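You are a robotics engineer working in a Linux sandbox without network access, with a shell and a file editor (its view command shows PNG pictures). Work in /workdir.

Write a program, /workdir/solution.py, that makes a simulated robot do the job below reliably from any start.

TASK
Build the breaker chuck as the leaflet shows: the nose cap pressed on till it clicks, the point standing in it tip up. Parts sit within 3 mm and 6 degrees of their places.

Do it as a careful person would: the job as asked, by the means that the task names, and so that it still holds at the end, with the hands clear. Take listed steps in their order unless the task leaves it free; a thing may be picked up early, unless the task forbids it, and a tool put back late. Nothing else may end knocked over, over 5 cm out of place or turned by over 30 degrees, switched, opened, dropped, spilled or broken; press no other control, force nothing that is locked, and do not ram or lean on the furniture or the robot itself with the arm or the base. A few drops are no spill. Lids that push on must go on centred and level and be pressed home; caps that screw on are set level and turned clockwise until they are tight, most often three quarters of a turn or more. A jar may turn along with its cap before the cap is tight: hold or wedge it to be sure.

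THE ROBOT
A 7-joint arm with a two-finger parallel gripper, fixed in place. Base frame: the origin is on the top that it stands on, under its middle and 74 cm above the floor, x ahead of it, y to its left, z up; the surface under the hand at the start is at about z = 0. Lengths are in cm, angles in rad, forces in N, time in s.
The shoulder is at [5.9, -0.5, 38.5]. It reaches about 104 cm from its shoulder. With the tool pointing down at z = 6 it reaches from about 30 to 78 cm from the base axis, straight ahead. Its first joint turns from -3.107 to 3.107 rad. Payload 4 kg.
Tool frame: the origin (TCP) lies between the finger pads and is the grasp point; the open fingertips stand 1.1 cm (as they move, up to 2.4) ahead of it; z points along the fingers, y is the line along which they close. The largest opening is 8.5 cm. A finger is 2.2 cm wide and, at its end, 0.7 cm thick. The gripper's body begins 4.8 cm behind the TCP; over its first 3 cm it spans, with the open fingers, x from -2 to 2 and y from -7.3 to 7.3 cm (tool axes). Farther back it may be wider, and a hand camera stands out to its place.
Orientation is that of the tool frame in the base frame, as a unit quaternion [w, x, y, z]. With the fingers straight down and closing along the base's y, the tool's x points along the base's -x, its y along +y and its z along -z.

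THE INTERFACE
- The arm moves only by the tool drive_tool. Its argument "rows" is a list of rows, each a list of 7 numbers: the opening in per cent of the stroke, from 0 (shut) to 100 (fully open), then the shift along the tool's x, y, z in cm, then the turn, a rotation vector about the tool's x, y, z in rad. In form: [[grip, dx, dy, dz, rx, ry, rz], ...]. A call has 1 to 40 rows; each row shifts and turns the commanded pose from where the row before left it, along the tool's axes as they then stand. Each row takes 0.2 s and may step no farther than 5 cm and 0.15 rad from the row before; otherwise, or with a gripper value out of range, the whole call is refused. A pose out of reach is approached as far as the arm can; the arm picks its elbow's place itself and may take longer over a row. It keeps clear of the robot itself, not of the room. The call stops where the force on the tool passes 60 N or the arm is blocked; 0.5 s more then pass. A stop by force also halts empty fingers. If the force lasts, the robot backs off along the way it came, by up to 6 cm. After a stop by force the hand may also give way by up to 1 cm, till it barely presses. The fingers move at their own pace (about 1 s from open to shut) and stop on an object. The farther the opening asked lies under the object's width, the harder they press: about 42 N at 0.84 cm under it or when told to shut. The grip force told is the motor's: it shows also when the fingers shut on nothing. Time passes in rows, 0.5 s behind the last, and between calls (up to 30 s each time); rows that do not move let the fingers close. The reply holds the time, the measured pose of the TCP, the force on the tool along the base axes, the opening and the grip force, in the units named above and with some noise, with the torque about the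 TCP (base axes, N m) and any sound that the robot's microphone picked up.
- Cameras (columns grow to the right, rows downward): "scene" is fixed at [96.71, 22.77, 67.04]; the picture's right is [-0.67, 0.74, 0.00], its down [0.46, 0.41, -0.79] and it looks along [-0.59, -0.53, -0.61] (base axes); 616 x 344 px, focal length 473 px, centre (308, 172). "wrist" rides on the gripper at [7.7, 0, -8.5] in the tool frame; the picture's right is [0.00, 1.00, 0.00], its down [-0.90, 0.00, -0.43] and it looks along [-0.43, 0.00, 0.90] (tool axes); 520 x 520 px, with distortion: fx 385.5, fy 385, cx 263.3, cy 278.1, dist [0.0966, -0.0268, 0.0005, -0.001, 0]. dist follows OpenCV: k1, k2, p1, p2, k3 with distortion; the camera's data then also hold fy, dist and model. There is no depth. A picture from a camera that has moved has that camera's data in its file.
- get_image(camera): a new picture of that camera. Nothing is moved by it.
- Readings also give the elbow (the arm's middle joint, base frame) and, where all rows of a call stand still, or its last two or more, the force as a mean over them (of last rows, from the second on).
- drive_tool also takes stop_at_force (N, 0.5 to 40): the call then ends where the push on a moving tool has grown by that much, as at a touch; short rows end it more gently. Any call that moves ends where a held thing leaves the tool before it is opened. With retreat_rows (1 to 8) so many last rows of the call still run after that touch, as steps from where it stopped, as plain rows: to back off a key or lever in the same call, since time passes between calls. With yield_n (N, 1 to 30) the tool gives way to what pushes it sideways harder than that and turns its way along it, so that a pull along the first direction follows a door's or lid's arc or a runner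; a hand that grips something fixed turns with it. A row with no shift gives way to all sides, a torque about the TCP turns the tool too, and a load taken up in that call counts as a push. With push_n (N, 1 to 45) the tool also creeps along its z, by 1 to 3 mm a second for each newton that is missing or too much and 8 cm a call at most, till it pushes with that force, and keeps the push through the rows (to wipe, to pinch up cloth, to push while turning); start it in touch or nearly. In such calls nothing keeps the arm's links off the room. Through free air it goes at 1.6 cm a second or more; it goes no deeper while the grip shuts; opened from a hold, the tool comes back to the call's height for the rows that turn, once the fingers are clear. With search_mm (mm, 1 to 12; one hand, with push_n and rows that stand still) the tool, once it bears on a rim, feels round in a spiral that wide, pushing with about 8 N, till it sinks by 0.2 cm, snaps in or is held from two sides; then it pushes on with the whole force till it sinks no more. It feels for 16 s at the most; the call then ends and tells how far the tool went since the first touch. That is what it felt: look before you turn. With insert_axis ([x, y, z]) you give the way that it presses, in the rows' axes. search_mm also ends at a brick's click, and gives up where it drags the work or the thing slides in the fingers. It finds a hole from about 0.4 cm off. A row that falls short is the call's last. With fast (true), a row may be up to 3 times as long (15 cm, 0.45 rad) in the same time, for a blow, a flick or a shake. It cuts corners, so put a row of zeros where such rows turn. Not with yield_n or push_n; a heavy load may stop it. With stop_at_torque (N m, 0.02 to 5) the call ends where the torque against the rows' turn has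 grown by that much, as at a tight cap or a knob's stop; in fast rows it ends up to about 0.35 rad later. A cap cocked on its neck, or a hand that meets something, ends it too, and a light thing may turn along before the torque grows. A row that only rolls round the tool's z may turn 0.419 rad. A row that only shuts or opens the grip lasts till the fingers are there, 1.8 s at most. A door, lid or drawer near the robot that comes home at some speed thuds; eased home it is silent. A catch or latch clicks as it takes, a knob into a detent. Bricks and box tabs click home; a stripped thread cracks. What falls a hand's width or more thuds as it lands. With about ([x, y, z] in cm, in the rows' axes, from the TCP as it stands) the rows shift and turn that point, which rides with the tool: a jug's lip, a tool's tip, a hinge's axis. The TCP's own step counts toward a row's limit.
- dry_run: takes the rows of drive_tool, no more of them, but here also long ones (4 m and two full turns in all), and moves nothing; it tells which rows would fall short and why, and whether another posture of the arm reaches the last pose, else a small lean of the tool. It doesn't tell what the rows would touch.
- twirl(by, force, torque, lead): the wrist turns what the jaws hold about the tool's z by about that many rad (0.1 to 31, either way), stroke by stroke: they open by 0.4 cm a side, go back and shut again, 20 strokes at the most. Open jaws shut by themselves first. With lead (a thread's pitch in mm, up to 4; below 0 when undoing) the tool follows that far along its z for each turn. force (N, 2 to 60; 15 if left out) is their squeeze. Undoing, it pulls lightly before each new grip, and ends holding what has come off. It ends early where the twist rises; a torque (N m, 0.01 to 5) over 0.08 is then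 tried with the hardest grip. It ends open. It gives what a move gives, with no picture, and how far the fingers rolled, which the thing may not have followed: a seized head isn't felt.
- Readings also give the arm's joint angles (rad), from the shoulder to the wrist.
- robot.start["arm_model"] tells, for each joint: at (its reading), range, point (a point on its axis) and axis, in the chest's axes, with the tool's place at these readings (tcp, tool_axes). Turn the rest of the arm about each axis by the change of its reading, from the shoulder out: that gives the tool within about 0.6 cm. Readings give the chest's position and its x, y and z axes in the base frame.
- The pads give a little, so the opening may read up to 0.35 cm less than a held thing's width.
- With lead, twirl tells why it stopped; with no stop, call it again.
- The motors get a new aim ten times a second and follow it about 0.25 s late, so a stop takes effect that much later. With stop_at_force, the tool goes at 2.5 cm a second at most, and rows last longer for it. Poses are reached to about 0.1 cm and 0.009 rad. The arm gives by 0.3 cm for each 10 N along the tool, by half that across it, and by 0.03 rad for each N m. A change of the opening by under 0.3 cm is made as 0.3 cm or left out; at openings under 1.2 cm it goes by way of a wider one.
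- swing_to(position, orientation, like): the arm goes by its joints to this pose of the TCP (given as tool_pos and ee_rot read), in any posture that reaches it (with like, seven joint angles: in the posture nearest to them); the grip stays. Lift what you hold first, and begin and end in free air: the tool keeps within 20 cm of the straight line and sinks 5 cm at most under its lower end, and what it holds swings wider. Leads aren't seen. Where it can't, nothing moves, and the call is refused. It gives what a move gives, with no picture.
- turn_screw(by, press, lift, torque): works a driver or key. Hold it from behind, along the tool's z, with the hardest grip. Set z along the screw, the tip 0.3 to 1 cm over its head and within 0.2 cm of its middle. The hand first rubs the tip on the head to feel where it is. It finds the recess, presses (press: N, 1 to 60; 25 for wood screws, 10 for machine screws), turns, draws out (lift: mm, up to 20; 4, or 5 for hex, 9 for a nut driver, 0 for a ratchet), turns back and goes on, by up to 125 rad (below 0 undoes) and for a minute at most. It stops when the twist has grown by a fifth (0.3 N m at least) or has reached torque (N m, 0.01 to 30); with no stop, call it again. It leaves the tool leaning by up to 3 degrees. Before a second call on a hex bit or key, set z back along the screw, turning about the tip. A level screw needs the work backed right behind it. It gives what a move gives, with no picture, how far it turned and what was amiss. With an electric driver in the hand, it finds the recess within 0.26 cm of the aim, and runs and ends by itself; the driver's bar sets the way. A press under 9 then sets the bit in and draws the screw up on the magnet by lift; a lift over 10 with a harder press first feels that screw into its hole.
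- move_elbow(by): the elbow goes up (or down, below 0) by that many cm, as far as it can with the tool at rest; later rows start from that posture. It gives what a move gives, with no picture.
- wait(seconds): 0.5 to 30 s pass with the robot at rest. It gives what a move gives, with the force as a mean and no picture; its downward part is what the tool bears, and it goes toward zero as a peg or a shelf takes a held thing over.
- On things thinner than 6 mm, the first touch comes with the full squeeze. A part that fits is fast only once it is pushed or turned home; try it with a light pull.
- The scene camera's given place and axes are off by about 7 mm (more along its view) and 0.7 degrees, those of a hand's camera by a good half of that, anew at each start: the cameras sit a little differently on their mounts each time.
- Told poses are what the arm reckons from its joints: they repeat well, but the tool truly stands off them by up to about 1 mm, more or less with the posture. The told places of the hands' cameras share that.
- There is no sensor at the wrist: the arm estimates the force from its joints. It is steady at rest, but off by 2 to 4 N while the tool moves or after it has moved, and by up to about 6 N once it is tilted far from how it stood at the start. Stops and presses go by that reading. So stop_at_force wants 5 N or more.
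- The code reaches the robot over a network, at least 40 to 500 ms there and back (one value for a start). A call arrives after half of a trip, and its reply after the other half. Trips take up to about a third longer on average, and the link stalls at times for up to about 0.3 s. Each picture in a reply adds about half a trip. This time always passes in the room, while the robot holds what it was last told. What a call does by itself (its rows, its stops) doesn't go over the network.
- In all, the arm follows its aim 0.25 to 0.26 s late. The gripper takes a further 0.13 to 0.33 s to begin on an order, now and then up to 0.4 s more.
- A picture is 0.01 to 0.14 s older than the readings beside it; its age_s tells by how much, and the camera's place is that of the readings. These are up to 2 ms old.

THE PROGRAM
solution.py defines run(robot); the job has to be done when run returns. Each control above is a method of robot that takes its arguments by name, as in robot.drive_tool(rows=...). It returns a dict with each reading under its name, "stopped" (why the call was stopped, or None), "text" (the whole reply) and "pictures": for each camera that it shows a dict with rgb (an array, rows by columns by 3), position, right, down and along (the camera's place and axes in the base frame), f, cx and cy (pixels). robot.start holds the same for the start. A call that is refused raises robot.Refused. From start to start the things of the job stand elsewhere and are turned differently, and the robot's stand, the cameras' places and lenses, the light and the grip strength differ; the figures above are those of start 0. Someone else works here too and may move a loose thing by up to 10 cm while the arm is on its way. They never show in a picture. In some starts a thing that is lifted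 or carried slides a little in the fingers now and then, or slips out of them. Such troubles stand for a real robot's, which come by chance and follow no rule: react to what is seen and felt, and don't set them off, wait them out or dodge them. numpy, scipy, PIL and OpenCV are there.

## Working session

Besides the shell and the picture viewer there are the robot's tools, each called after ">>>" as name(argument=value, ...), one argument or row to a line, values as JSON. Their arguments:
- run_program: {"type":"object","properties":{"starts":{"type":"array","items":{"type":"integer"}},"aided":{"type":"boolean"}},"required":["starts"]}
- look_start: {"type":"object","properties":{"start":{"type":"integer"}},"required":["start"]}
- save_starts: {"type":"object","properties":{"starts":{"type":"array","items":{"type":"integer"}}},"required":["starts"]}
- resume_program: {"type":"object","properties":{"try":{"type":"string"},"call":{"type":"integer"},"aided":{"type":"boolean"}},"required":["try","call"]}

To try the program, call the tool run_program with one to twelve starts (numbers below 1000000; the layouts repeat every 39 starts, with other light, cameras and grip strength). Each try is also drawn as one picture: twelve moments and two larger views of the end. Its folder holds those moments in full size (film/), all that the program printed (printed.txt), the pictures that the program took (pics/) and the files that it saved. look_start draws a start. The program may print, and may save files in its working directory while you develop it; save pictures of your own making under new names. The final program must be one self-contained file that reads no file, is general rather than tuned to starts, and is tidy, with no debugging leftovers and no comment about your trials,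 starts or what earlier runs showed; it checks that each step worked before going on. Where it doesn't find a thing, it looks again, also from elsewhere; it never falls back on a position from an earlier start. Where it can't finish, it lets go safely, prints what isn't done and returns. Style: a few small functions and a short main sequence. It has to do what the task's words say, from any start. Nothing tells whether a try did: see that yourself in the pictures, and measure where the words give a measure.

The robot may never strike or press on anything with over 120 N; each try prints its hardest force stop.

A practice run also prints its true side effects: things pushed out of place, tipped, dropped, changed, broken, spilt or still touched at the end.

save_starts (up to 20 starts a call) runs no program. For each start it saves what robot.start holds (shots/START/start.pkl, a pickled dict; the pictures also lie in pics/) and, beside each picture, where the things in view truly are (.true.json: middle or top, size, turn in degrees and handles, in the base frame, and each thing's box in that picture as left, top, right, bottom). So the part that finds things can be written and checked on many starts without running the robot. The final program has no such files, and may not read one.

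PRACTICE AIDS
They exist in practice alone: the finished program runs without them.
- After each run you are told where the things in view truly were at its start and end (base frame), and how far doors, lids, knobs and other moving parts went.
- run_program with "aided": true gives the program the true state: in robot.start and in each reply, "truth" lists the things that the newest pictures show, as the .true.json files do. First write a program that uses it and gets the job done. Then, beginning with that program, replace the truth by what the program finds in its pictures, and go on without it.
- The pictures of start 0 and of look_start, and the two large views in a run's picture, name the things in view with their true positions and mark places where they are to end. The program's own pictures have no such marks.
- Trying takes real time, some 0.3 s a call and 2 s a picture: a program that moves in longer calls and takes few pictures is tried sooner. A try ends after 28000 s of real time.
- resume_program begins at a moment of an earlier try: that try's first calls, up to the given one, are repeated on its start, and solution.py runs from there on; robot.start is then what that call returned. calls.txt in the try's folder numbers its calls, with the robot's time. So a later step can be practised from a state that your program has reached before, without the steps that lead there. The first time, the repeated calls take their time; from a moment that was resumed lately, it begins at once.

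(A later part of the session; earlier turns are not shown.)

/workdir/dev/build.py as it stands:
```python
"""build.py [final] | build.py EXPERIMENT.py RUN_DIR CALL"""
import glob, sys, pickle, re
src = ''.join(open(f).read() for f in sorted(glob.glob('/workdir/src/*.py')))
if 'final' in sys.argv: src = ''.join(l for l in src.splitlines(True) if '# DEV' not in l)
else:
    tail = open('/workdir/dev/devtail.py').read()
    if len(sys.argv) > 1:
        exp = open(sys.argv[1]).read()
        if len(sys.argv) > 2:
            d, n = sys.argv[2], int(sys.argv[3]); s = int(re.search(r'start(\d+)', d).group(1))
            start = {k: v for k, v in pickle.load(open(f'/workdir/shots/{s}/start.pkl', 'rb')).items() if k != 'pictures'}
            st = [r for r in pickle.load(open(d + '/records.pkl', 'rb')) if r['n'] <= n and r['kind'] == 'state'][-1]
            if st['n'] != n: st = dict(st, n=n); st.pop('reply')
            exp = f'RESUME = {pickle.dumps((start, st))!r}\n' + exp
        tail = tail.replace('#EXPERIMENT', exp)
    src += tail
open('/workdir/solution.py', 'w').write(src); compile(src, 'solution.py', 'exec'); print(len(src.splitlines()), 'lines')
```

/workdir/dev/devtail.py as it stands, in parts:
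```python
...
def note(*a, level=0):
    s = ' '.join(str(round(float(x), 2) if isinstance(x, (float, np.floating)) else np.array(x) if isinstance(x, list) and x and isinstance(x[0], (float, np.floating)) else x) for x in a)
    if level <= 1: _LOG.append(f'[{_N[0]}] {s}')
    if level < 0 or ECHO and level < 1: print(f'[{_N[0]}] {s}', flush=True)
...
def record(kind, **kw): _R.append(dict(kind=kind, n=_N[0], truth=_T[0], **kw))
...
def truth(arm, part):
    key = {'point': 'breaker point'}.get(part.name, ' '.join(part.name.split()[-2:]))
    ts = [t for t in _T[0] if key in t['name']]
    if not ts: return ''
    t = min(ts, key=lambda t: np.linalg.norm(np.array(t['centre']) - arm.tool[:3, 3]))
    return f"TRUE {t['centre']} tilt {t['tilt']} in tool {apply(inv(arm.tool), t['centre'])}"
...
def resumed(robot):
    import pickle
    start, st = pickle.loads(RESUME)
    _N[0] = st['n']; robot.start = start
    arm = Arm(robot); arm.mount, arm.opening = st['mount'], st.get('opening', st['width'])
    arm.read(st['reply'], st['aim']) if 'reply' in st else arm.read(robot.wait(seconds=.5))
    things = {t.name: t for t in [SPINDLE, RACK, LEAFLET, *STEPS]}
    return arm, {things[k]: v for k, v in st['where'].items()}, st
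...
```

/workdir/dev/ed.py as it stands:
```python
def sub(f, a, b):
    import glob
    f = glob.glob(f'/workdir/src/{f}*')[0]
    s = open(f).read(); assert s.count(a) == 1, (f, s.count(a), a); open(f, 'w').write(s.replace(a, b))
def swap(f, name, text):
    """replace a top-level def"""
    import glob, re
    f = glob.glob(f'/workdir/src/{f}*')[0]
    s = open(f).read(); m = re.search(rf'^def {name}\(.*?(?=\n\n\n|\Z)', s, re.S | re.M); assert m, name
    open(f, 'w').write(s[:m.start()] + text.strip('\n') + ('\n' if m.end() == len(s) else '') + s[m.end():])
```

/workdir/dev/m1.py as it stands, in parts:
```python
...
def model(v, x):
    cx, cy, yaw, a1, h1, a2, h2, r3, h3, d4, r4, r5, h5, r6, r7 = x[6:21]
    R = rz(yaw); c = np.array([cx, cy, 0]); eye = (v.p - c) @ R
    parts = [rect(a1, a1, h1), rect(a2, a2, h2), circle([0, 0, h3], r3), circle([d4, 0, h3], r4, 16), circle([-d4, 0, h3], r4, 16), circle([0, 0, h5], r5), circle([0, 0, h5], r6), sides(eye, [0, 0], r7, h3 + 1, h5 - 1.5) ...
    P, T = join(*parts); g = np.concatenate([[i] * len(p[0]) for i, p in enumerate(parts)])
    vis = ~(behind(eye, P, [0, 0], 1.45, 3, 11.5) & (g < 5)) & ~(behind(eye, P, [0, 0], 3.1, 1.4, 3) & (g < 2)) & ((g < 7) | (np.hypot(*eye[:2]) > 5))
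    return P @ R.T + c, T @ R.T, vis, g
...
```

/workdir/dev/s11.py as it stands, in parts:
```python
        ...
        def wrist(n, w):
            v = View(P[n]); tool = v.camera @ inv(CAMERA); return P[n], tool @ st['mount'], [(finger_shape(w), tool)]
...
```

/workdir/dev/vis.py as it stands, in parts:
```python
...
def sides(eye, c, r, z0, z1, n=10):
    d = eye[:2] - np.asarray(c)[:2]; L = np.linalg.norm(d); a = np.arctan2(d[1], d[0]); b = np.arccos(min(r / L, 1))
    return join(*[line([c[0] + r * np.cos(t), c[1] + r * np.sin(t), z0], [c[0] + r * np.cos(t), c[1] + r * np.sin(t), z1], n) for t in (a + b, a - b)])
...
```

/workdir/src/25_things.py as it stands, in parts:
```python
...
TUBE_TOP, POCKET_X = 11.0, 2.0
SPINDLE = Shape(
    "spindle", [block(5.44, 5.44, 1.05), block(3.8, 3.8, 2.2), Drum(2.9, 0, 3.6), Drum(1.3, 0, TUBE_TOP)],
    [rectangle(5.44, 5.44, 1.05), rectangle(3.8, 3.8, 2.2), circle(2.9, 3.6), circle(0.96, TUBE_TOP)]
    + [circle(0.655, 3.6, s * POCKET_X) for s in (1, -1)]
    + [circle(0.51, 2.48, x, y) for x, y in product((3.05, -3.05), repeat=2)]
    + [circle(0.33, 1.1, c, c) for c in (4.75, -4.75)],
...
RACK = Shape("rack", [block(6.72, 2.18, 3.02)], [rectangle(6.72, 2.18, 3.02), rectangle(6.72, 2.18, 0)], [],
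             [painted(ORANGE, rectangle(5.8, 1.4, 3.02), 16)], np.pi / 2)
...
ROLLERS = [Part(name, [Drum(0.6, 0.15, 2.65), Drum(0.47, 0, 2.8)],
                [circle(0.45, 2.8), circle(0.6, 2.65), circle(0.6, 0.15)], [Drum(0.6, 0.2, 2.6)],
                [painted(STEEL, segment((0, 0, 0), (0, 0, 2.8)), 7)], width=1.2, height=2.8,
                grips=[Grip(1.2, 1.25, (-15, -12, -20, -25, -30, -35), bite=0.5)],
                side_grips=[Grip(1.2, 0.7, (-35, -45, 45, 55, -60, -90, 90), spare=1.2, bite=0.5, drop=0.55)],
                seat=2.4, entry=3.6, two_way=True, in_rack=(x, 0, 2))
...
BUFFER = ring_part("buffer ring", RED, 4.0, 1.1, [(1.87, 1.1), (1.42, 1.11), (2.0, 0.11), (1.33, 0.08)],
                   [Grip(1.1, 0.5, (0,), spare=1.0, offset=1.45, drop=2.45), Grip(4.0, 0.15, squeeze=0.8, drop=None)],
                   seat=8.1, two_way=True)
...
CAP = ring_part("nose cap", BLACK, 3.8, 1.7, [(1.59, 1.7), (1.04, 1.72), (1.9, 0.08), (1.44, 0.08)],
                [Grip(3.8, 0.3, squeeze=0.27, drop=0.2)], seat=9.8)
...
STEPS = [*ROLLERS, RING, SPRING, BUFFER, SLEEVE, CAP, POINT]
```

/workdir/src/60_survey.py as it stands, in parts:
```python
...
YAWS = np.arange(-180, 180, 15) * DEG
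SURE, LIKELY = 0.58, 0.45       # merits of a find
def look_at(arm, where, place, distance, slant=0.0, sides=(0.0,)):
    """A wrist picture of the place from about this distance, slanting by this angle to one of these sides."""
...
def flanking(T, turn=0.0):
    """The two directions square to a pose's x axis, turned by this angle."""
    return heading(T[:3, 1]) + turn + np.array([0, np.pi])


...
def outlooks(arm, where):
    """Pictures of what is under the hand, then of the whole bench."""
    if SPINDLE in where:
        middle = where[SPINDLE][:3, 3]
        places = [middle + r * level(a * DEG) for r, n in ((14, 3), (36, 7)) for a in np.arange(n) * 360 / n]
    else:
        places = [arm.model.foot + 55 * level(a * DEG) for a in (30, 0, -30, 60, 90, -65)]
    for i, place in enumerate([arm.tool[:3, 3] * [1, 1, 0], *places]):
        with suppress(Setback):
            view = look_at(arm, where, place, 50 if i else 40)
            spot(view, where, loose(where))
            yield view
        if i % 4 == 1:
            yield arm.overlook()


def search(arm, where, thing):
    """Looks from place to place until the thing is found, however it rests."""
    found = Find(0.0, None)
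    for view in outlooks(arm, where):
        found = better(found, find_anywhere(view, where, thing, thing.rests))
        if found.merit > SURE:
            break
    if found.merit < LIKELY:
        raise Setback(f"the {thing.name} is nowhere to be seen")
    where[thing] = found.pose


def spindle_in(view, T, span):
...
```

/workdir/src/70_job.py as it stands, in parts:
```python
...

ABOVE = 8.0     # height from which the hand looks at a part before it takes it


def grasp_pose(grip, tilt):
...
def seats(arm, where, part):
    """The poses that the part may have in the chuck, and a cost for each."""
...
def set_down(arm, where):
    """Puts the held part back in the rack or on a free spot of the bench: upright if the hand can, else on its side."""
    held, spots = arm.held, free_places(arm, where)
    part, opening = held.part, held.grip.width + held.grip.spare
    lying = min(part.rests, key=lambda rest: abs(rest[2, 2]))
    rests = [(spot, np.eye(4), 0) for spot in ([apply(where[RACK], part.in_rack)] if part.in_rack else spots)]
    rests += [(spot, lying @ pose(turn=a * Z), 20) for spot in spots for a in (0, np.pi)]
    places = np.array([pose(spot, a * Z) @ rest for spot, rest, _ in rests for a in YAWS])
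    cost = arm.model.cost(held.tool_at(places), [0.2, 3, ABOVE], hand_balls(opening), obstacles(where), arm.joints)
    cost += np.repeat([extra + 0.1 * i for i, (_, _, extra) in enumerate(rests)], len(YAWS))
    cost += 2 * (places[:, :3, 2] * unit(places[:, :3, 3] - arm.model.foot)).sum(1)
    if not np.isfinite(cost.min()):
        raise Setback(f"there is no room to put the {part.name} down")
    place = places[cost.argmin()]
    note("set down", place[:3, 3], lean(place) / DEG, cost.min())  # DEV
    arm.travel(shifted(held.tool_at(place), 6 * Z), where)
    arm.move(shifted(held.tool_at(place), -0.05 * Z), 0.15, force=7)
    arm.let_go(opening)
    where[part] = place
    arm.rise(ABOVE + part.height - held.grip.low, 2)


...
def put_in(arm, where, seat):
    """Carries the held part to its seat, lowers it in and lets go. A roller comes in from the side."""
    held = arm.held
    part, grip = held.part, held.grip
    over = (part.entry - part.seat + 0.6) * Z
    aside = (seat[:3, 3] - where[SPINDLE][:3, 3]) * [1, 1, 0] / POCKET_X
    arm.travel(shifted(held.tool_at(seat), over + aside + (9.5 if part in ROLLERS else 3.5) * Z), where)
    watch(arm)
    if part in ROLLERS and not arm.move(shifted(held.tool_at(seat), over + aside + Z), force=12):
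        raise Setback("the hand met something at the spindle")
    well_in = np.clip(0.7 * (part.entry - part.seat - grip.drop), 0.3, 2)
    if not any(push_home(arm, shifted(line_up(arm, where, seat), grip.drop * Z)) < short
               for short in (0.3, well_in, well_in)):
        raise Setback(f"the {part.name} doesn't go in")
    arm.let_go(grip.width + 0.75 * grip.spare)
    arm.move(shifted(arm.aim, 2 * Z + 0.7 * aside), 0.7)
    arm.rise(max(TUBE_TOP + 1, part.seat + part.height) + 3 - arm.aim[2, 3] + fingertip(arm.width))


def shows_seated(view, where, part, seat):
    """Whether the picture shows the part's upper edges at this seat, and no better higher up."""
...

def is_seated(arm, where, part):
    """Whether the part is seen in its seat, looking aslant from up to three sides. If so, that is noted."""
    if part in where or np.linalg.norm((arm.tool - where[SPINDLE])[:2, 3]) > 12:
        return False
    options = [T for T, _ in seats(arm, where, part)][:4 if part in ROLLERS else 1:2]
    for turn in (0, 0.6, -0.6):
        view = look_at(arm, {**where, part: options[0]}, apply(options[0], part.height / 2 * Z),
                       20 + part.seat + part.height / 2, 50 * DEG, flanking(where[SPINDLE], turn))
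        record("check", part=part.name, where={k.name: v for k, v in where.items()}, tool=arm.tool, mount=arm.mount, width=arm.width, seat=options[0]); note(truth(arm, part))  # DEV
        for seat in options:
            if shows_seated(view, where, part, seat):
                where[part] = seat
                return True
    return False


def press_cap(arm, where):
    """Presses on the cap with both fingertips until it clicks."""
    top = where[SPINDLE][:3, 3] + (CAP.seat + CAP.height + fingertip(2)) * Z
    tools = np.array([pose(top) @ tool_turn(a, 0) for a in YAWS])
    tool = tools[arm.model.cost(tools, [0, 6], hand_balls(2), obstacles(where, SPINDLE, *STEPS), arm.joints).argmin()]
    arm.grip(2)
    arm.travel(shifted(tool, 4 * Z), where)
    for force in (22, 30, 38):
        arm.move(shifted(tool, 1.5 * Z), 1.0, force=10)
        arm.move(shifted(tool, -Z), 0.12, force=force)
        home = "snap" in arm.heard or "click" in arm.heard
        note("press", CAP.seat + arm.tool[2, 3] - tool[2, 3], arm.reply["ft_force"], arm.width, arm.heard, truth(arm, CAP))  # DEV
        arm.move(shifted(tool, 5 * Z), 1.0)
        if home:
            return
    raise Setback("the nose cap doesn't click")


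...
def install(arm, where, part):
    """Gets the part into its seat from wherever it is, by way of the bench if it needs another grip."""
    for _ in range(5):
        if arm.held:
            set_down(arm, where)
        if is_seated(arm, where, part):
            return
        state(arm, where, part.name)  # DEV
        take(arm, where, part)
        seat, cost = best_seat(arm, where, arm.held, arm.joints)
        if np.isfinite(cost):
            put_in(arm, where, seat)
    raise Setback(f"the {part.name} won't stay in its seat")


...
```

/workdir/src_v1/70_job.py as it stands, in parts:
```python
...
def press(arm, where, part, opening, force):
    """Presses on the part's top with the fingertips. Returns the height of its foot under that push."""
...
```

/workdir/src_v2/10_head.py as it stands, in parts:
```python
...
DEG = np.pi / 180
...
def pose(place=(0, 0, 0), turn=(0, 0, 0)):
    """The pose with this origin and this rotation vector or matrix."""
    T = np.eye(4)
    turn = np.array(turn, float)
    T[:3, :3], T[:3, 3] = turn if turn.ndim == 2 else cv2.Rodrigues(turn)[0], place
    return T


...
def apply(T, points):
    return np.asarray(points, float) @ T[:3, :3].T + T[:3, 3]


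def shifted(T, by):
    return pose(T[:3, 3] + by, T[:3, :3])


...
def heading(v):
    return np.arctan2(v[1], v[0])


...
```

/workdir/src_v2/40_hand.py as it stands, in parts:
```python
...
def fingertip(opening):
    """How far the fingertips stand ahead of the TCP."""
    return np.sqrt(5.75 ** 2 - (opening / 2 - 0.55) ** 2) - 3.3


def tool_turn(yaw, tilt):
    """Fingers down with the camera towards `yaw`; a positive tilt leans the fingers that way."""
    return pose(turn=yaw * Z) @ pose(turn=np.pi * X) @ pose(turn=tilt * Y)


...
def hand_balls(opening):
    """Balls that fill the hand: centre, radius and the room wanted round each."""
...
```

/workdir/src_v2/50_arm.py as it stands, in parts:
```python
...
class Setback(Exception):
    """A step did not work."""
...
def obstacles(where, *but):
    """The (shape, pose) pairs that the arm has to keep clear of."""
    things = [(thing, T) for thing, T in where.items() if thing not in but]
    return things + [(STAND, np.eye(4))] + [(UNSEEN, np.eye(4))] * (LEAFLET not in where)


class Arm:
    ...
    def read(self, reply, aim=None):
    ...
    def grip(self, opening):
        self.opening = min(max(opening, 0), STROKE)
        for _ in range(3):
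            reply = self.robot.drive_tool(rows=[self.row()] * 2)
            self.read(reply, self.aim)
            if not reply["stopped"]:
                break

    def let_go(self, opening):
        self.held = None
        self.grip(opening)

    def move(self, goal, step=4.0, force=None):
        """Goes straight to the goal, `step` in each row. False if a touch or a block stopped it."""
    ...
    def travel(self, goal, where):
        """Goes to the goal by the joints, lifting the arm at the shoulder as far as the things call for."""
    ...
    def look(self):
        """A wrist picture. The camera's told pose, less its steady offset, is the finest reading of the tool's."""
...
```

```bash
cd /workdir && cat > /tmp/e.py <<'EOF'
exec(open('/workdir/dev/ed.py').read())
sub('70', "    arm.let_go(grip.width + 0.75 * grip.spare)\n", "    arm.let_go(grip.width + RELEASE)\n")
sub('70', "ABOVE = 8.0     # height from which the hand looks at a part before it takes it\n",
    "ABOVE = 8.0     # height from which the hand looks at a part before it takes it\nRELEASE = 1.5   # how far over a part's width the fingers open to let it go\n")
sub('70', "part, opening = held.part, held.grip.width + held.grip.spare", "part, opening = held.part, held.grip.width + RELEASE")
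swap('70', 'is_seated', '''
def is_seated(arm, where, part):
    """Whether the part is seen in its seat, looking aslant from up to three sides. If so, that is noted."""
    options = [T for T, _ in seats(arm, where, part)][:4 if part in ROLLERS else 1:2]
    for turn in (0, 0.6, -0.6):
        view = look_at(arm, {**where, part: options[0]}, apply(options[0], part.height / 2 * Z),
                       20 + part.seat + part.height / 2, 50 * DEG, flanking(where[SPINDLE], turn))
        record("check", part=part.name, where={k.name: v for k, v in where.items()}, tool=arm.tool, mount=arm.mount, width=arm.width, seat=options[0]); note(truth(arm, part))  # DEV
        for seat in options:
            if shows_seated(view, where, part, seat):
                where[part] = seat
                return True
        if turn == 0 and not part.in_rack:
            press(arm, where, part, 8)
    return False
''')
swap('70', 'press_cap', '''
def press_cap(arm, where):
    """Presses the cap on until it clicks."""
    for force in (22, 30, 38):
        press(arm, where, CAP, force)
        if "snap" in arm.heard or "click" in arm.heard:
            return
    raise Setback("the nose cap doesn't click")
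''')
sub('70', '''def is_seated(''', '''def press(arm, where, part, force):
    """Presses a ring down the spindle with both fingertips."""
    opening, clear = 2.0 if part is CAP else 3.1, TUBE_TOP + 1.5 - part.seat
    top = where[SPINDLE][:3, 3] + (part.seat + part.height + fingertip(opening)) * Z
    tools = np.array([pose(top) @ tool_turn(a, 0) for a in YAWS])
    cost = arm.model.cost(tools, [0, clear], hand_balls(opening), obstacles(where, SPINDLE, *STEPS), arm.joints)
    tool = tools[cost.argmin()]
    arm.grip(opening)
    arm.travel(shifted(tool, (clear + 2) * Z), where)
    arm.move(shifted(tool, clear * Z), 1.0, force=10)
    arm.move(shifted(tool, -0.04 * force * Z), 0.12, force=force)
    note("press", part.name, part.seat + arm.tool[2, 3] - tool[2, 3], arm.reply["ft_force"], arm.width, arm.heard, truth(arm, part))  # DEV
    arm.move(shifted(tool, (clear + 2) * Z), 1.0)


def is_seated(''')
sub('70', '''        if is_seated(arm, where, part):
            return
''', '''        at_spindle = np.linalg.norm((arm.tool - where[SPINDLE])[:2, 3]) < 8
        if part not in where and at_spindle and is_seated(arm, where, part):
            return
''')
sub('60', '''    if found.merit < LIKELY:
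        raise Setback(f"the {thing.name} is nowhere to be seen")
''', '''    if found.merit < LIKELY:
        if thing in STEPS and thing.in_rack:
            where[thing] = where[RACK] @ pose(thing.in_rack)
        raise Setback(f"the {thing.name} is nowhere to be seen")
''')
EOF
python /tmp/e.py; grep -n "" runs/015_start37/calls.txt | sed -n 155,162p | cut -c1-160
cat > dev/x4.py <<'EOF'
def run(robot):
    global ECHO; ECHO = True
    arm, where, st = resumed(robot)
    where.pop(BUFFER, None); arm.opening = 1.85
    install(arm, where, BUFFER)
EOF
python dev/build.py dev/x4.py runs/015_start37 159
```

```text
155:155 277.9 s drive_tool
156:156 278.9 s drive_tool
157:157 280.6 s drive_tool
158:158 281.9 s drive_tool
159:159 282.7 s drive_tool
160:160 284.7 s drive_tool
161:161 289.2 s swing_to
162:162 289.3 s get_image
1378 lines
```

>>> resume_program(
  try="015_start37",
  call=159,
  aided=true,
)

```text
start 37: the program ran to its end; ended at 382 s after 41 calls; force stops 0; side effects: none; picture: runs/018_start37/film.png
truly, at the start (base frame, cm): locking roller middle [35.3, 35.6, 3.4], turned 9.0 degrees; locking roller middle [39.5, 36.3, 3.4], turned 9.0 degrees; locking ring middle [71.0, 39.7, 1.1], turned -176.0 degrees; coil spring middle [75.0, 23.4, 1.2], turned 170.0 degrees; buffer ring middle [66.9, 28.6, 0.6], turned -128.0 degrees; grip sleeve middle [85.0, 39.7, 2.0], turned -60.0 degrees; short breaker point middle [30.8, 34.9, 8.4], turned 9.0 degrees; rubber nose cap middle [35.0, 42.1, 0.9], turned -153.0 degrees; chuck leaflet middle [53.9, 61.9, 13.3], turned 18.0 degrees
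truly, at the end (base frame, cm): locking ring middle [54.5, 34.6, 4.7], turned -165.0 degrees; coil spring middle [54.5, 34.7, 6.9], turned 179.0 degrees; buffer ring middle [54.5, 34.6, 10.6], turned -112.0 degrees; grip sleeve middle [85.0, 39.7, 2.0], turned -60.0 degrees; short breaker point middle [30.8, 34.9, 8.4], turned 9.0 degrees; rubber nose cap middle [35.0, 42.1, 0.9], turned -153.0 degrees
k buffer ring -0.07 [0.3]
[174] look [48.81 24.64  0.  ] [30. 25.  1.] 0.1
[174] travel [46.16 23.12 29.07] cost 0.0 lifts 0.0 0.0 2 q [ 0.52  0.26  0.    2.09 -0.01  0.36  0.01]
[177] look [68.59 34.59  0.  ] [30. 25.  1.] 0.1
[177] travel [66.01 33.1  39.07] cost 0.0 lifts 0.0 0.0 1 q [ 0.5   0.62  0.    1.13 -0.01  0.96  0.03]
[180] look [47.59 46.72  0.  ] [45. 25.  1.] 0.11
[180] travel [45.48 44.61 39.07] cost 0.0 lifts 0.0 0.0 1 q [ 0.86  0.41  0.    1.49  0.04  0.81 -0.1 ]
[182] look [47.59 22.47  0.  ] [30. 25.  1.] 0.11
[182] travel [45.01 20.98 39.07] cost 0.0 lifts 0.0 0.0 1 q [ 0.48  0.07  0.    1.94 -0.03  0.7   0.07]
[184] look [90.59 34.59  0.  ] [15. 35.  1.] 0.39
[184] travel [81.2  32.08 37.96] cost 0.0 lifts 0.0 0.0 1 q [ 0.44  0.9   0.    0.72  0.13  0.92 -0.22]
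[186] look [77.04 62.74  0.  ] [45. 35.  1.] 0.63
[186] travel [70.16 55.87 37.96] cost 0.0 lifts 0.0 0.0 1 q [ 0.7   1.03  0.    0.44 -0.06  1.07  0.1 ]
[189] look [46.58 69.69  0.  ] [60. 25.  1.] 0.1
[189] travel [45.09 67.11 39.07] cost 0.0 lifts 0.0 0.0 1 q [ 1.04  0.91  0.    0.57 -0.    1.23  0.01]
[191] look [22.16 50.21  0.  ] [75. 25.  1.] 0.11
[191] travel [21.38 47.34 39.07] cost 0.0 lifts 0.0 0.0 1 q [ 1.23  0.19  0.    1.8  -0.05  0.72  0.1 ]
[193] look [22.16 18.97  0.  ] [45. 15.  1.] 0.28
[193] travel [24.88 21.7  38.99] cost 0.0 lifts 0.0 0.0 1 q [ 0.88 -0.21  0.    2.13  0.03  0.96 -0.1 ]
[195] look [46.58 -0.5   0.  ] [ 0. 25.  1.] 0.11
[195] travel [43.6  -0.5  39.07] cost 0.0 lifts 0.0 0.0 1 q [-0.03 -0.09  0.    2.1  -0.02  0.7   0.04]
[198] look [77.04  6.45  0.  ] [ 0. 25.  1.] 0.12
[198] travel [74.06  6.45 39.07] cost 0.0 lifts 0.0 0.0 1 q [ 0.11  0.62  0.    1.13  0.06  0.96 -0.14]
[200] Traceback (most recent call last):
  File "solution.py", line 1375, in run
    try: _run(_Spy(robot))
         ~~~~^^^^^^^^^^^^^
  File "solution.py", line 1369, in run
    install(arm, where, BUFFER)
    ~~~~~~~^^^^^^^^^^^^^^^^^^^^
  File "solution.py", line 1304, in install
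    take(arm, where, part)
    ~~~~^^^^^^^^^^^^^^^^^^
  File "solution.py", line 1094, in take
    tool, held = hover(arm, where, part)
                 ~~~~~^^^^^^^^^^^^^^^^^^
  File "solution.py", line 1066, in hover
    tool, held = plan_grasp(arm, where, part)
                 ~~~~~~~~~~^^^^^^^^^^^^^^^^^^
  File "solution.py", line 1028, in plan_grasp
    raise Setback(f"the fingers can't get at the {part.name}")
<run_path>.Setback: the fingers can't get at the buffer ring

calls 200 cpu 40
```

```bash
cd /workdir && head -30 runs/018_start37/log.txt | cut -c1-200; grep "spot" runs/018_start37/log.txt; cat runs/018_start37/calls.txt | sed -n '158,180p'; ls runs/018_start37/pics | head -20; python - <<'EOF'
import cv2, glob, numpy as np
fs = sorted(glob.glob('/workdir/runs/018_start37/pics/*wrist.png'))[:4]
cv2.imwrite('/workdir/view/a.png', np.hstack([cv2.resize(cv2.imread(f)[170:390,150:370], None, fx=2, fy=2, interpolation=cv2.INTER_CUBIC) for f in fs]))
EOF
```

```text
[160] look [54.59 34.59  8.65] [-75. -25.   1.] 0.31
[161] travel [57.58 23.44 22.45] cost 0.0 lifts 0.0 0.0 1 q [ 0.19  0.79  0.    1.37 -0.5   1.07 -1.24]
[163] TRUE [54.6, 34.7, 10.8] tilt 16 in tool [-5.53 -0.03 15.58]
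[163] check buffer ring -0.03 [0.34]
[164] travel [54.59 34.59 17.96] cost 0.0 lifts 0.0 0.0 1 q [ 0.62  0.89  0.    1.22  0.    1.03 -1.14]
[167] STOP stopped in row 24: the force on the tool changed by as much as was asked; the commanded pose now lies on the r
[167] press buffer ring 10.04 [-3.4 -3.   4. ] 3.16  TRUE [54.5, 34.6, 10.6] tilt 10 in tool [-0.08 -0.15  2.9 ]
[168] look [54.59 34.59  8.65] [-45. -25.   1.] 0.24
[169] travel [62.76 26.43 22.45] cost 0.0 lifts 0.0 0.0 1 q [ 0.25  1.1   0.    0.69 -0.37  1.58 -1.  ]
[171] TRUE [54.5, 34.6, 10.6] tilt 10 in tool [-5.57  0.01 15.72]
[171] check buffer ring 0.13 [0.59]
[171] look [54.59 34.59  8.65] [-120.  -25.    1.] 0.37
[171] travel [48.82 24.59 22.45] cost 0.0 lifts 0.0 0.0 2 q [ 0.35  0.49  0.    2.01 -0.76  0.41 -1.77]
[174] TRUE [54.5, 34.6, 10.6] tilt 10 in tool [-5.3  -0.01 15.7 ]
[174] check buffer ring -0.07 [0.3]
[174] look [48.81 24.64  0.  ] [30. 25.  1.] 0.1
[174] travel [46.16 23.12 29.07] cost 0.0 lifts 0.0 0.0 2 q [ 0.52  0.26  0.    2.09 -0.01  0.36  0.01]
[177] refresh nose cap 0.89 [35.16 42.09  0.  ] [ 0.13 -0.04 -0.  ] 0
[177] spot buffer ring 0.4 [48.1  36.11  2.  ] 90.0
[177] look [68.59 34.59  0.  ] [30. 25.  1.] 0.1
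[177] travel [66.01 33.1  39.07] cost 0.0 lifts 0.0 0.0 1 q [ 0.5   0.62  0.    1.13 -0.01  0.96  0.03]
[179] refresh grip sleeve 0.82 [85.06 39.78  0.  ] [-0.4   0.02  0.  ] 0
[179] spot buffer ring 0.32 [61.14 33.12  2.  ] 90.0
[180] spot buffer ring 0.28 [40.59 33.09  2.  ] 90.0
[180] look [47.59 46.72  0.  ] [45. 25.  1.] 0.11
[180] travel [45.48 44.61 39.07] cost 0.0 lifts 0.0 0.0 1 q [ 0.86  0.41  0.    1.49  0.04  0.81 -0.1 ]
[182] refresh nose cap 0.9 [35.11 42.19  0.  ] [-0.06  0.1  -0.  ] 0
[182] spot buffer ring 0.4 [30.52 37.78  2.  ] 90.0
[182] look [47.59 22.47  0.  ] [30. 25.  1.] 0.11
[182] travel [45.01 20.98 39.07] cost 0.0 lifts 0.0 0.0 1 q [ 0.48  0.07  0.    1.94 -0.03  0.7   0.07]
[177] spot buffer ring 0.4 [48.1  36.11  2.  ] 90.0
[179] spot buffer ring 0.32 [61.14 33.12  2.  ] 90.0
[180] spot buffer ring 0.28 [40.59 33.09  2.  ] 90.0
[182] spot buffer ring 0.4 [30.52 37.78  2.  ] 90.0
[184] spot buffer ring 0.39 [48.73 31.5   2.  ] 90.0
[186] spot buffer ring 0.17 [76.89 13.55  2.  ] 90.0
[188] spot buffer ring 0.2 [64.61 54.26  2.  ] 90.0
[189] spot buffer ring 0.31 [27.3  34.55  2.  ] 90.0
[191] spot buffer ring 0.46 [35.24 66.18  2.  ] 90.0
[193] spot buffer ring 0.43 [27.68 34.79  2.  ] 90.0
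[195] spot buffer ring 0.45 [27.82 34.19  2.  ] 90.0
[197] spot buffer ring 0.35 [48.95 29.4   2.  ] 90.0
[198] spot buffer ring 0.36 [27.35 34.49  2.  ] 90.0
[200] spot buffer ring 0.24 [83.9  36.52  2.  ] 90.0
158 281.9 s drive_tool
159 282.7 s drive_tool
160 283.7 s wait
161 285.7 s drive_tool
162 290.3 s swing_to
163 290.3 s get_image
164 292.5 s drive_tool
165 294.7 s swing_to
166 296.1 s drive_tool
167 301.5 s drive_tool
168 303.0 s drive_tool
169 304.8 s drive_tool
170 307.2 s swing_to
171 307.3 s get_image
172 310.2 s swing_to
173 312.6 s swing_to
174 312.7 s get_image
175 316.3 s swing_to
176 319.5 s swing_to
177 319.6 s get_image
178 324.8 s swing_to
179 324.8 s get_image
180 327.5 s get_image
195_wrist.json
195_wrist.png
204_wrist.json
204_wrist.png
208_wrist.json
208_wrist.png
211_wrist.json
211_wrist.png
213_wrist.json
213_wrist.png
214_scene.json
214_scene.png
216_wrist.json
216_wrist.png
218_wrist.json
218_wrist.png
220_wrist.json
220_wrist.png
223_wrist.json
223_wrist.png
```

View /workdir/view/a.png

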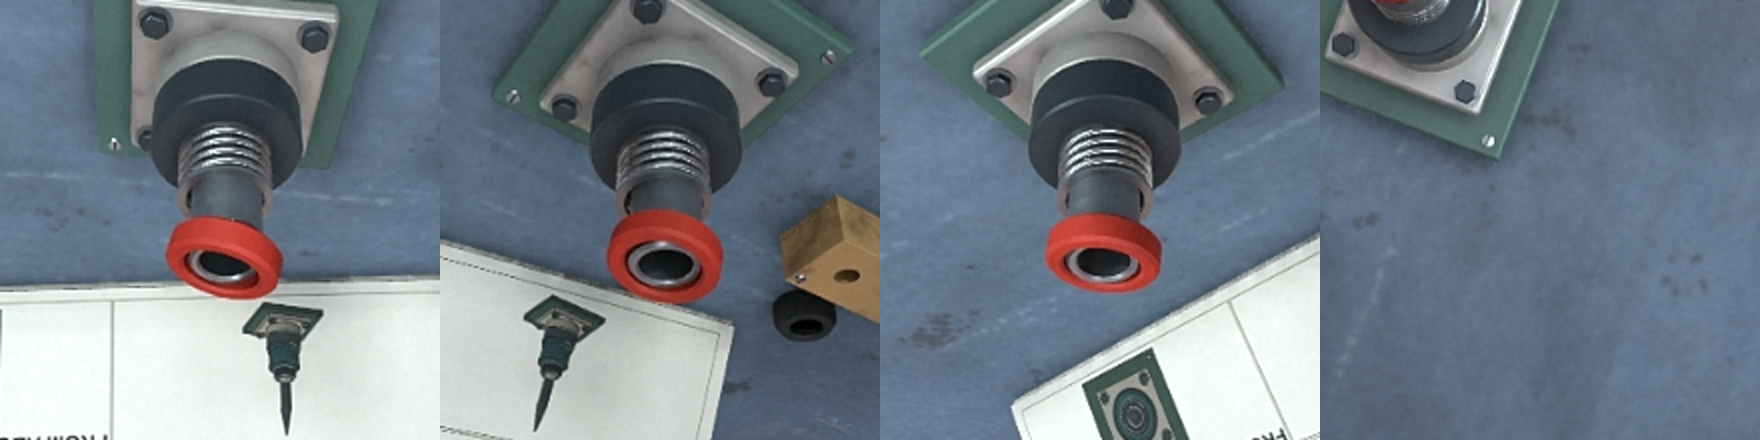

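```bash
cd /workdir && cat > dev/x4.py <<'EOF'
def run(robot):
    global ECHO, YAWS; ECHO = True
    arm, where, st = resumed(robot)
    where.pop(BUFFER, None); arm.opening = 1.85
    y = heading(-arm.tool[:3, 0]); note('yaw', heading(arm.tool[:3, 0]) / DEG)
    y = heading(arm.tool[:3, 0])
    for a, f in ((0, 8), (0, 12), (90, 12), (0, 18)):
        YAWS = np.array([y + a * DEG, y + a * DEG + np.pi])
        press(arm, where, BUFFER, f); arm.look(); note(a, f, truth(arm, BUFFER))
EOF
python dev/build.py dev/x4.py runs/015_start37 159
```

```text
1382 lines
```

>>> resume_program(
  try="015_start37",
  call=159,
  aided=true,
)

```text
start 37: the program ran to its end; ended at 343 s after 27 calls; force stops 0; side effects: none; picture: runs/019_start37/film.png
truly, at the start (base frame, cm): locking roller middle [35.3, 35.6, 3.4], turned 9.0 degrees; locking roller middle [39.5, 36.3, 3.4], turned 9.0 degrees; locking ring middle [71.0, 39.7, 1.1], turned -176.0 degrees; coil spring middle [75.0, 23.4, 1.2], turned 170.0 degrees; buffer ring middle [66.9, 28.6, 0.6], turned -128.0 degrees; grip sleeve middle [85.0, 39.7, 2.0], turned -60.0 degrees; short breaker point middle [30.8, 34.9, 8.4], turned 9.0 degrees; rubber nose cap middle [35.0, 42.1, 0.9], turned -153.0 degrees; chuck leaflet middle [53.9, 61.9, 13.3], turned 18.0 degrees
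truly, at the end (base frame, cm): locking ring middle [54.5, 34.6, 4.7], turned -165.0 degrees; coil spring middle [54.5, 34.7, 6.9], turned 179.0 degrees; buffer ring middle [54.5, 34.6, 8.7], turned -113.0 degrees; grip sleeve middle [85.0, 39.7, 2.0], turned -60.0 degrees; short breaker point middle [30.8, 34.9, 8.4], turned 9.0 degrees; rubber nose cap middle [35.0, 42.1, 0.9], turned -153.0 degrees; chuck leaflet middle [53.9, 61.9, 13.3], turned 18.0 degrees
[160] yaw 39.16
[161] travel [54.59 34.59 17.96] cost 0.0 lifts 0.0 0.0 1 q [0.62 0.89 0.   1.22 0.   1.03 0.07]
[164] press buffer ring 10.35 [-0.4 -0.6  2.8] 3.2  TRUE [54.6, 34.7, 10.8] tilt 16 in tool [ 0.1  -0.04  3.01]
[166] 0 8 TRUE [54.6, 34.7, 10.8] tilt 16 in tool [ 0.04 -0.03  3.87]
[167] travel [54.59 34.59 17.96] cost 0.0 lifts 0.0 0.0 1 q [0.62 0.89 0.   1.22 0.   1.03 0.07]
[170] press buffer ring 10.34 [-1.3 -1.3  3.4] 3.13  TRUE [54.6, 34.6, 10.8] tilt 15 in tool [0.01 0.01 3.  ]
[172] 0 12 TRUE [54.6, 34.6, 10.8] tilt 15 in tool [0.08 0.   7.12]
[173] travel [54.59 34.59 17.96] cost 0.0 lifts 0.0 0.0 2 q [ 0.62  0.89  0.    1.22  0.    1.03 -1.5 ]
[177] press buffer ring 8.09 [-1.3 -1.9  7.5] 3.16  TRUE [54.5, 34.6, 8.6] tilt 0 in tool [-0.07  0.13  2.95]
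[179] 90 12 TRUE [54.5, 34.6, 8.7] tilt 0 in tool [-0.02  0.03  9.29]
[180] travel [54.59 34.59 17.96] cost 0.0 lifts 0.0 0.0 2 q [0.62 0.89 0.   1.22 0.   1.03 0.07]
[184] press buffer ring 8.07 [-5.1 -2.7 14.7] 3.16  TRUE [54.5, 34.6, 8.7] tilt 0 in tool [-0.15 -0.01  2.83]
[186] 0 18 TRUE [54.5, 34.6, 8.7] tilt 0 in tool [-0.09 -0.08  9.13]
calls 186 cpu 1
```

```bash
cd /workdir && cat > /tmp/e.py <<'EOF'
exec(open('/workdir/dev/ed.py').read())
swap('70', 'is_seated', '''
def is_seated(arm, where, part):
    """Whether the part is seen in its seat, looking aslant from up to three sides. If so, that is noted.

    A ring that isn't seen there at once may hang on the tube, and is pressed down from two directions.
    """
    options = [T for T, _ in seats(arm, where, part)][:4 if part in ROLLERS else 1:2]
    for turn in (0, 0.6, -0.6):
        view = look_at(arm, {**where, part: options[0]}, apply(options[0], part.height / 2 * Z),
                       20 + part.seat + part.height / 2, 50 * DEG, flanking(where[SPINDLE], turn))
        record("check", part=part.name, where={k.name: v for k, v in where.items()}, tool=arm.tool, mount=arm.mount, width=arm.width, seat=options[0]); note(truth(arm, part))  # DEV
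        for seat in options:
            if shows_seated(view, where, part, seat):
                where[part] = seat
                return True
        if turn == 0 and not part.in_rack:
            press(arm, where, part, 12, (0, 90))
    return False
''')
swap('70', 'press', '''
def press(arm, where, part, force, turns):
    """Presses a ring down the spindle with both fingertips, once for each of these turns of the hand."""
    opening, clear = 2.0 if part is CAP else 3.1, TUBE_TOP + 1.5 - part.seat
    top = pose(where[SPINDLE][:3, 3] + (part.seat + part.height + fingertip(opening)) * Z)
    arm.grip(opening)
    for turn in turns:
        tools = np.array([top @ tool_turn(a, 0) for a in flanking(where[SPINDLE], turn * DEG)])
        cost = arm.model.cost(tools, [0, clear], hand_balls(opening), obstacles(where, SPINDLE, *STEPS), arm.joints)
        tool = tools[cost.argmin()]
        arm.travel(shifted(tool, (clear + 2) * Z), where)
        arm.move(shifted(tool, clear * Z), 1.0, force=10)
        arm.move(shifted(tool, -0.04 * force * Z), 0.12, force=force)
        note("press", part.name, part.seat + arm.tool[2, 3] - tool[2, 3], arm.reply["ft_force"], arm.width, arm.heard, truth(arm, part))  # DEV
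        arm.move(shifted(tool, (clear + 2) * Z), 1.0)
''')
swap('70', 'press_cap', '''
def press_cap(arm, where):
    """Presses the cap on until it clicks."""
    for force, turn in ((22, 0), (30, 90), (38, 45)):
        press(arm, where, CAP, force, [turn])
        if "snap" in arm.heard or "click" in arm.heard:
            return
    raise Setback("the nose cap doesn't click")
''')
sub('60', "for a in np.arange(n) * 360 / n]\n", "for a in np.arange(n) * 360 / n]\n        places.append(middle)\n")
sub('70', "[:2, 3]) < 8\n", "[:2, 3]) < 10\n")
EOF
python /tmp/e.py; python dev/build.py
```

```text
1377 lines
```

>>> run_program(
  starts=[9,25,36,37,10,11,14,15,17,19,22,23],
  aided=true,
)

```text
start 9: the program ran to its end; ended at 402 s after 223 calls; force stops 0; side effects: none; picture: runs/020_start9/film.png
truly, at the start (base frame, cm): locking roller middle [25.3, 25.6, 3.4], turned 9.0 degrees; locking roller middle [29.5, 26.3, 3.4], turned 9.0 degrees; locking ring middle [32.7, 38.0, 1.1], turned -167.0 degrees; coil spring middle [72.8, 24.8, 1.2], turned -80.0 degrees; buffer ring middle [44.3, 37.7, 0.6], turned 109.0 degrees; grip sleeve middle [81.1, 35.0, 2.0], turned -12.0 degrees; short breaker point middle [20.8, 24.9, 8.4], turned 9.0 degrees; rubber nose cap middle [59.4, 30.0, 0.9], turned 62.0 degrees
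truly, at the end (base frame, cm): locking ring middle [44.5, 24.7, 4.7], turned 171.0 degrees; grip sleeve middle [44.6, 24.6, 7.7], turned 104.0 degrees; short breaker point middle [44.5, 24.6, 14.0], turned -81.0 degrees; rubber nose cap middle [44.5, 24.6, 10.7], turned 70.0 degrees; chuck leaflet middle [39.4, 55.3, 13.3], turned 6.0 degrees
The chuck is built.
calls 223 cpu 28

start 25: the program ran to its end; ended at 504 s after 251 calls; force stops 0; side effects: none; picture: runs/020_start25/film.png
truly, at the start (base frame, cm): locking roller middle [63.8, 34.7, 3.4], turned -126.0 degrees; locking roller middle [61.4, 31.3, 3.4], turned -126.0 degrees; locking ring middle [51.7, -18.5, 1.1], turned 120.0 degrees; coil spring middle [39.4, 3.8, 1.2], turned -20.0 degrees; buffer ring middle [39.6, 28.2, 0.6], turned -40.0 degrees; grip sleeve middle [42.2, -10.7, 2.0], turned -30.0 degrees; short breaker point middle [66.5, 38.4, 8.4], turned -126.0 degrees; rubber nose cap middle [52.8, 32.7, 0.9], turned -67.0 degrees; chuck leaflet middle [75.0, 8.8, 13.3], turned -110.0 degrees
truly, at the end (base frame, cm): locking ring middle [49.6, 21.8, 4.7], turned 129.0 degrees; grip sleeve middle [49.6, 21.9, 7.7], turned 53.0 degrees; short breaker point middle [49.5, 21.9, 14.0], turned -126.0 degrees; rubber nose cap middle [49.6, 21.8, 10.7], turned -74.0 degrees
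[70] SETBACK the fingers can't get at the locking ring TRUE [51.7, -18.5, 1.1] tilt 0 in tool [18.97 31.75  5.96]
The chuck is built.
calls 251 cpu 37

start 36: the program ran to its end; ended at 386 s after 219 calls; force stops 0; side effects: none; picture: runs/020_start36/film.png
truly, at the start (base frame, cm): locking roller middle [30.3, 25.6, 3.4], turned 9.0 degrees; locking roller middle [34.5, 26.3, 3.4], turned 9.0 degrees; locking ring middle [62.8, 19.6, 1.1], turned -25.0 degrees; coil spring middle [41.1, 35.4, 1.2], turned 1.0 degrees; buffer ring middle [46.8, 14.0, 0.6], turned 19.0 degrees; grip sleeve middle [73.3, 24.0, 2.0], turned -50.0 degrees; short breaker point middle [25.8, 24.9, 8.4], turned 9.0 degrees; rubber nose cap middle [25.5, 34.6, 0.9], turned 37.0 degrees; chuck leaflet middle [50.1, 52.1, 13.3], turned -8.0 degrees
truly, at the end (base frame, cm): locking ring middle [49.5, 24.7, 4.7], turned 13.0 degrees; grip sleeve middle [49.4, 24.5, 7.7], turned -41.0 degrees; short breaker point middle [49.5, 24.6, 14.0], turned -81.0 degrees; rubber nose cap middle [49.5, 24.6, 10.7], turned 1.0 degrees
The chuck is built.
calls 219 cpu 27

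start 37: the program ran to its end; ended at 456 s after 248 calls; force stops 0; side effects: none; picture: runs/020_start37/film.png
truly, at the start (base frame, cm): locking roller middle [35.3, 35.6, 3.4], turned 9.0 degrees; locking roller middle [39.5, 36.3, 3.4], turned 9.0 degrees; locking ring middle [71.0, 39.7, 1.1], turned -176.0 degrees; coil spring middle [75.0, 23.4, 1.2], turned 170.0 degrees; buffer ring middle [66.9, 28.6, 0.6], turned -128.0 degrees; grip sleeve middle [85.0, 39.7, 2.0], turned -60.0 degrees; short breaker point middle [30.8, 34.9, 8.4], turned 9.0 degrees; rubber nose cap middle [35.0, 42.1, 0.9], turned -153.0 degrees; chuck leaflet middle [53.9, 61.9, 13.3], turned 18.0 degrees
truly, at the end (base frame, cm): locking ring middle [54.6, 34.6, 4.7], turned -164.0 degrees; grip sleeve middle [54.6, 34.6, 7.7], turned 54.0 degrees; short breaker point middle [54.5, 34.6, 14.0], turned 39.0 degrees; rubber nose cap middle [54.5, 34.6, 10.7], turned -131.0 degrees
The chuck is built.
calls 248 cpu 27

start 10: the program ran to its end; ended at 552 s after 239 calls; force stops 0; side effects: none; picture: runs/020_start10/film.png
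truly, at the start (base frame, cm): locking roller middle [30.3, 25.6, 3.4], turned 9.0 degrees; locking roller middle [34.5, 26.3, 3.4], turned 9.0 degrees; locking ring middle [77.8, 23.8, 1.1], turned 118.0 degrees; coil spring middle [64.8, 35.6, 1.2], turned 176.0 degrees; buffer ring middle [42.3, 37.3, 0.6], turned 4.0 degrees; grip sleeve middle [50.9, 11.8, 2.0], turned -172.0 degrees; short breaker point middle [25.8, 24.9, 8.4], turned 9.0 degrees; rubber nose cap middle [30.7, 5.9, 0.9], turned 106.0 degrees; chuck leaflet middle [41.6, 55.6, 13.3], turned 7.0 degrees
truly, at the end (base frame, cm): locking ring middle [49.5, 24.7, 4.7], turned 156.0 degrees; grip sleeve middle [49.6, 24.6, 7.7], turned -178.0 degrees; short breaker point middle [49.5, 24.6, 14.0], turned -81.0 degrees; rubber nose cap middle [49.5, 24.6, 10.7], turned 74.0 degrees
[121] SETBACK the buffer ring isn't between the fingers TRUE [47.7, 34.5, 0.6] tilt 0 in tool [-2.78  3.98  2.26]
The chuck is built.
calls 239 cpu 32

start 11: the program ran to its end; ended at 502 s after 242 calls; force stops 0; side effects: none; picture: runs/020_start11/film.png
truly, at the start (base frame, cm): locking roller middle [36.0, 14.4, 3.4], turned -36.0 degrees; locking roller middle [39.4, 11.9, 3.4], turned -36.0 degrees; locking ring middle [81.2, -9.6, 1.1], turned 156.0 degrees; coil spring middle [42.6, 4.8, 1.2], turned 65.0 degrees; buffer ring middle [56.8, -15.2, 0.6], turned 41.0 degrees; grip sleeve middle [64.6, -3.8, 2.0], turned 70.0 degrees; short breaker point middle [32.3, 17.1, 8.4], turned -36.0 degrees; rubber nose cap middle [34.4, 0.0, 0.9], turned -146.0 degrees; chuck leaflet middle [64.2, 22.8, 13.3], turned -48.0 degrees
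truly, at the end (base frame, cm): locking ring middle [48.8, 0.2, 4.7], turned -90.0 degrees; grip sleeve middle [48.9, 0.2, 7.7], turned 153.0 degrees; short breaker point middle [48.9, 0.0, 14.0], turned -111.0 degrees; rubber nose cap middle [48.9, 0.1, 10.7], turned -152.0 degrees
The chuck is built.
calls 242 cpu 27

start 14: the program ran to its end; ended at 508 s after 241 calls; force stops 0; side effects: none; picture: runs/020_start14/film.png
truly, at the start (base frame, cm): locking roller middle [29.5, 31.3, 3.4], turned 9.0 degrees; locking ring middle [56.8, 28.0, 1.1], turned 62.0 degrees; coil spring middle [65.0, 43.3, 1.2], turned 148.0 degrees; buffer ring middle [53.3, 38.6, 0.6], turned 163.0 degrees; grip sleeve middle [76.0, 45.4, 2.0], turned -102.0 degrees; short breaker point middle [20.8, 29.9, 8.4], turned 9.0 degrees; rubber nose cap middle [25.5, 38.6, 0.9], turned 6.0 degrees
truly, at the end (base frame, cm): locking ring middle [44.6, 29.6, 4.7], turned 26.0 degrees; grip sleeve middle [44.5, 29.6, 7.7], turned 163.0 degrees; short breaker point middle [44.5, 29.6, 14.0], turned -66.0 degrees; rubber nose cap middle [44.5, 29.6, 10.7], turned 14.0 degrees
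The chuck is built.
calls 241 cpu 27

start 15: the program ran to its end; ended at 416 s after 233 calls; force stops 0; side effects: none; picture: runs/020_start15/film.png
truly, at the start (base frame, cm): locking roller middle [35.3, 25.6, 3.4], turned 9.0 degrees; locking roller middle [39.5, 26.3, 3.4], turned 9.0 degrees; locking ring middle [69.7, 36.5, 1.1], turned 0.0 degrees; coil spring middle [46.4, 30.1, 1.2], turned 153.0 degrees; buffer ring middle [66.0, 27.2, 0.6], turned -143.0 degrees; grip sleeve middle [79.1, 42.5, 2.0], turned -134.0 degrees; short breaker point middle [30.8, 24.9, 8.4], turned 9.0 degrees; rubber nose cap middle [45.1, 7.0, 0.9], turned 153.0 degrees
truly, at the end (base frame, cm): locking ring middle [54.5, 24.7, 4.7], turned -6.0 degrees; grip sleeve middle [54.6, 24.6, 7.7], turned -170.0 degrees; short breaker point middle [54.5, 24.6, 14.0], turned -81.0 degrees; rubber nose cap middle [54.5, 24.6, 10.7], turned 99.0 degrees
The chuck is built.
calls 233 cpu 29

start 17: the program ran to its end; ended at 404 s after 222 calls; force stops 0; side effects: none; picture: runs/020_start17/film.png
truly, at the start (base frame, cm): locking roller middle [30.3, 30.6, 3.4], turned 9.0 degrees; locking roller middle [34.5, 31.3, 3.4], turned 9.0 degrees; locking ring middle [64.6, 35.6, 1.1], turned -165.0 degrees; coil spring middle [52.0, 19.2, 1.2], turned 77.0 degrees; buffer ring middle [70.8, 22.7, 0.6], turned 151.0 degrees; grip sleeve middle [42.2, 38.8, 2.0], turned -130.0 degrees; short breaker point middle [25.8, 29.9, 8.4], turned 9.0 degrees; rubber nose cap middle [63.0, 19.6, 0.9], turned -33.0 degrees
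truly, at the end (base frame, cm): locking ring middle [49.5, 29.7, 4.7], turned -156.0 degrees; grip sleeve middle [49.5, 29.6, 7.7], turned -150.0 degrees; short breaker point middle [49.5, 29.6, 14.0], turned -81.0 degrees; rubber nose cap middle [49.5, 29.6, 10.7], turned -24.0 degrees
The chuck is built.
calls 222 cpu 28

start 19: the program ran to its end; ended at 424 s after 222 calls; force stops 0; side effects: none; picture: runs/020_start19/film.png
truly, at the start (base frame, cm): locking roller middle [36.0, 14.4, 3.4], turned -36.0 degrees; locking roller middle [39.4, 11.9, 3.4], turned -36.0 degrees; locking ring middle [54.6, -12.4, 1.1], turned 128.0 degrees; coil spring middle [54.5, 11.3, 1.2], turned 26.0 degrees; buffer ring middle [70.6, -18.9, 0.6], turned -177.0 degrees; grip sleeve middle [78.2, -11.0, 2.0], turned 36.0 degrees; short breaker point middle [32.3, 17.1, 8.4], turned -36.0 degrees; rubber nose cap middle [40.8, 22.6, 0.9], turned 122.0 degrees; chuck leaflet middle [69.4, 21.8, 13.3], turned -35.0 degrees
truly, at the end (base frame, cm): locking ring middle [48.9, 0.1, 4.7], turned -178.0 degrees; grip sleeve middle [49.0, 0.0, 7.7], turned 120.0 degrees; short breaker point middle [48.9, 0.0, 14.0], turned -95.0 degrees; rubber nose cap middle [48.9, 0.1, 10.7], turned 90.0 degrees
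The chuck is built.
calls 222 cpu 28

start 22: the program ran to its end; ended at 425 s after 217 calls; force stops 0; side effects: none; picture: runs/020_start22/film.png
truly, at the start (base frame, cm): locking roller middle [25.3, 30.6, 3.4], turned 9.0 degrees; locking roller middle [29.5, 31.3, 3.4], turned 9.0 degrees; locking ring middle [37.8, 38.9, 1.1], turned -121.0 degrees; coil spring middle [67.1, 49.4, 1.2], turned -131.0 degrees; buffer ring middle [60.1, 34.2, 0.6], turned 144.0 degrees; grip sleeve middle [72.0, 37.0, 2.0], turned 91.0 degrees; short breaker point middle [20.8, 29.9, 8.4], turned 9.0 degrees; rubber nose cap middle [48.2, 17.6, 0.9], turned -57.0 degrees; chuck leaflet middle [32.0, 57.4, 13.3], turned 9.0 degrees
truly, at the end (base frame, cm): locking ring middle [44.5, 29.6, 4.7], turned -97.0 degrees; grip sleeve middle [44.5, 29.5, 7.7], turned 131.0 degrees; short breaker point middle [44.5, 29.6, 14.0], turned -66.0 degrees; rubber nose cap middle [44.5, 29.6, 10.7], turned -49.0 degrees
The chuck is built.
calls 217 cpu 26

start 23: the program ran to its end; ended at 446 s after 225 calls; force stops 0; side effects: none; picture: runs/020_start23/film.png
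truly, at the start (base frame, cm): locking ring middle [55.2, 9.7, 1.1], turned -57.0 degrees; coil spring middle [46.2, 28.4, 1.2], turned 122.0 degrees; buffer ring middle [72.0, 16.5, 0.6], turned -1.0 degrees; grip sleeve middle [58.3, 21.3, 2.0], turned 88.0 degrees; short breaker point middle [20.8, 19.9, 8.4], turned 9.0 degrees; rubber nose cap middle [21.9, 28.4, 0.9], turned -11.0 degrees
truly, at the end (base frame, cm): locking ring middle [44.5, 19.7, 4.7], turned 12.0 degrees; grip sleeve middle [44.5, 19.5, 7.7], turned 142.0 degrees; short breaker point middle [44.5, 19.6, 14.0], turned -66.0 degrees; rubber nose cap middle [44.5, 19.6, 10.7], turned -2.0 degrees; chuck leaflet middle [39.5, 51.1, 13.3], turned 9.0 degrees
The chuck is built.
calls 225 cpu 25
```

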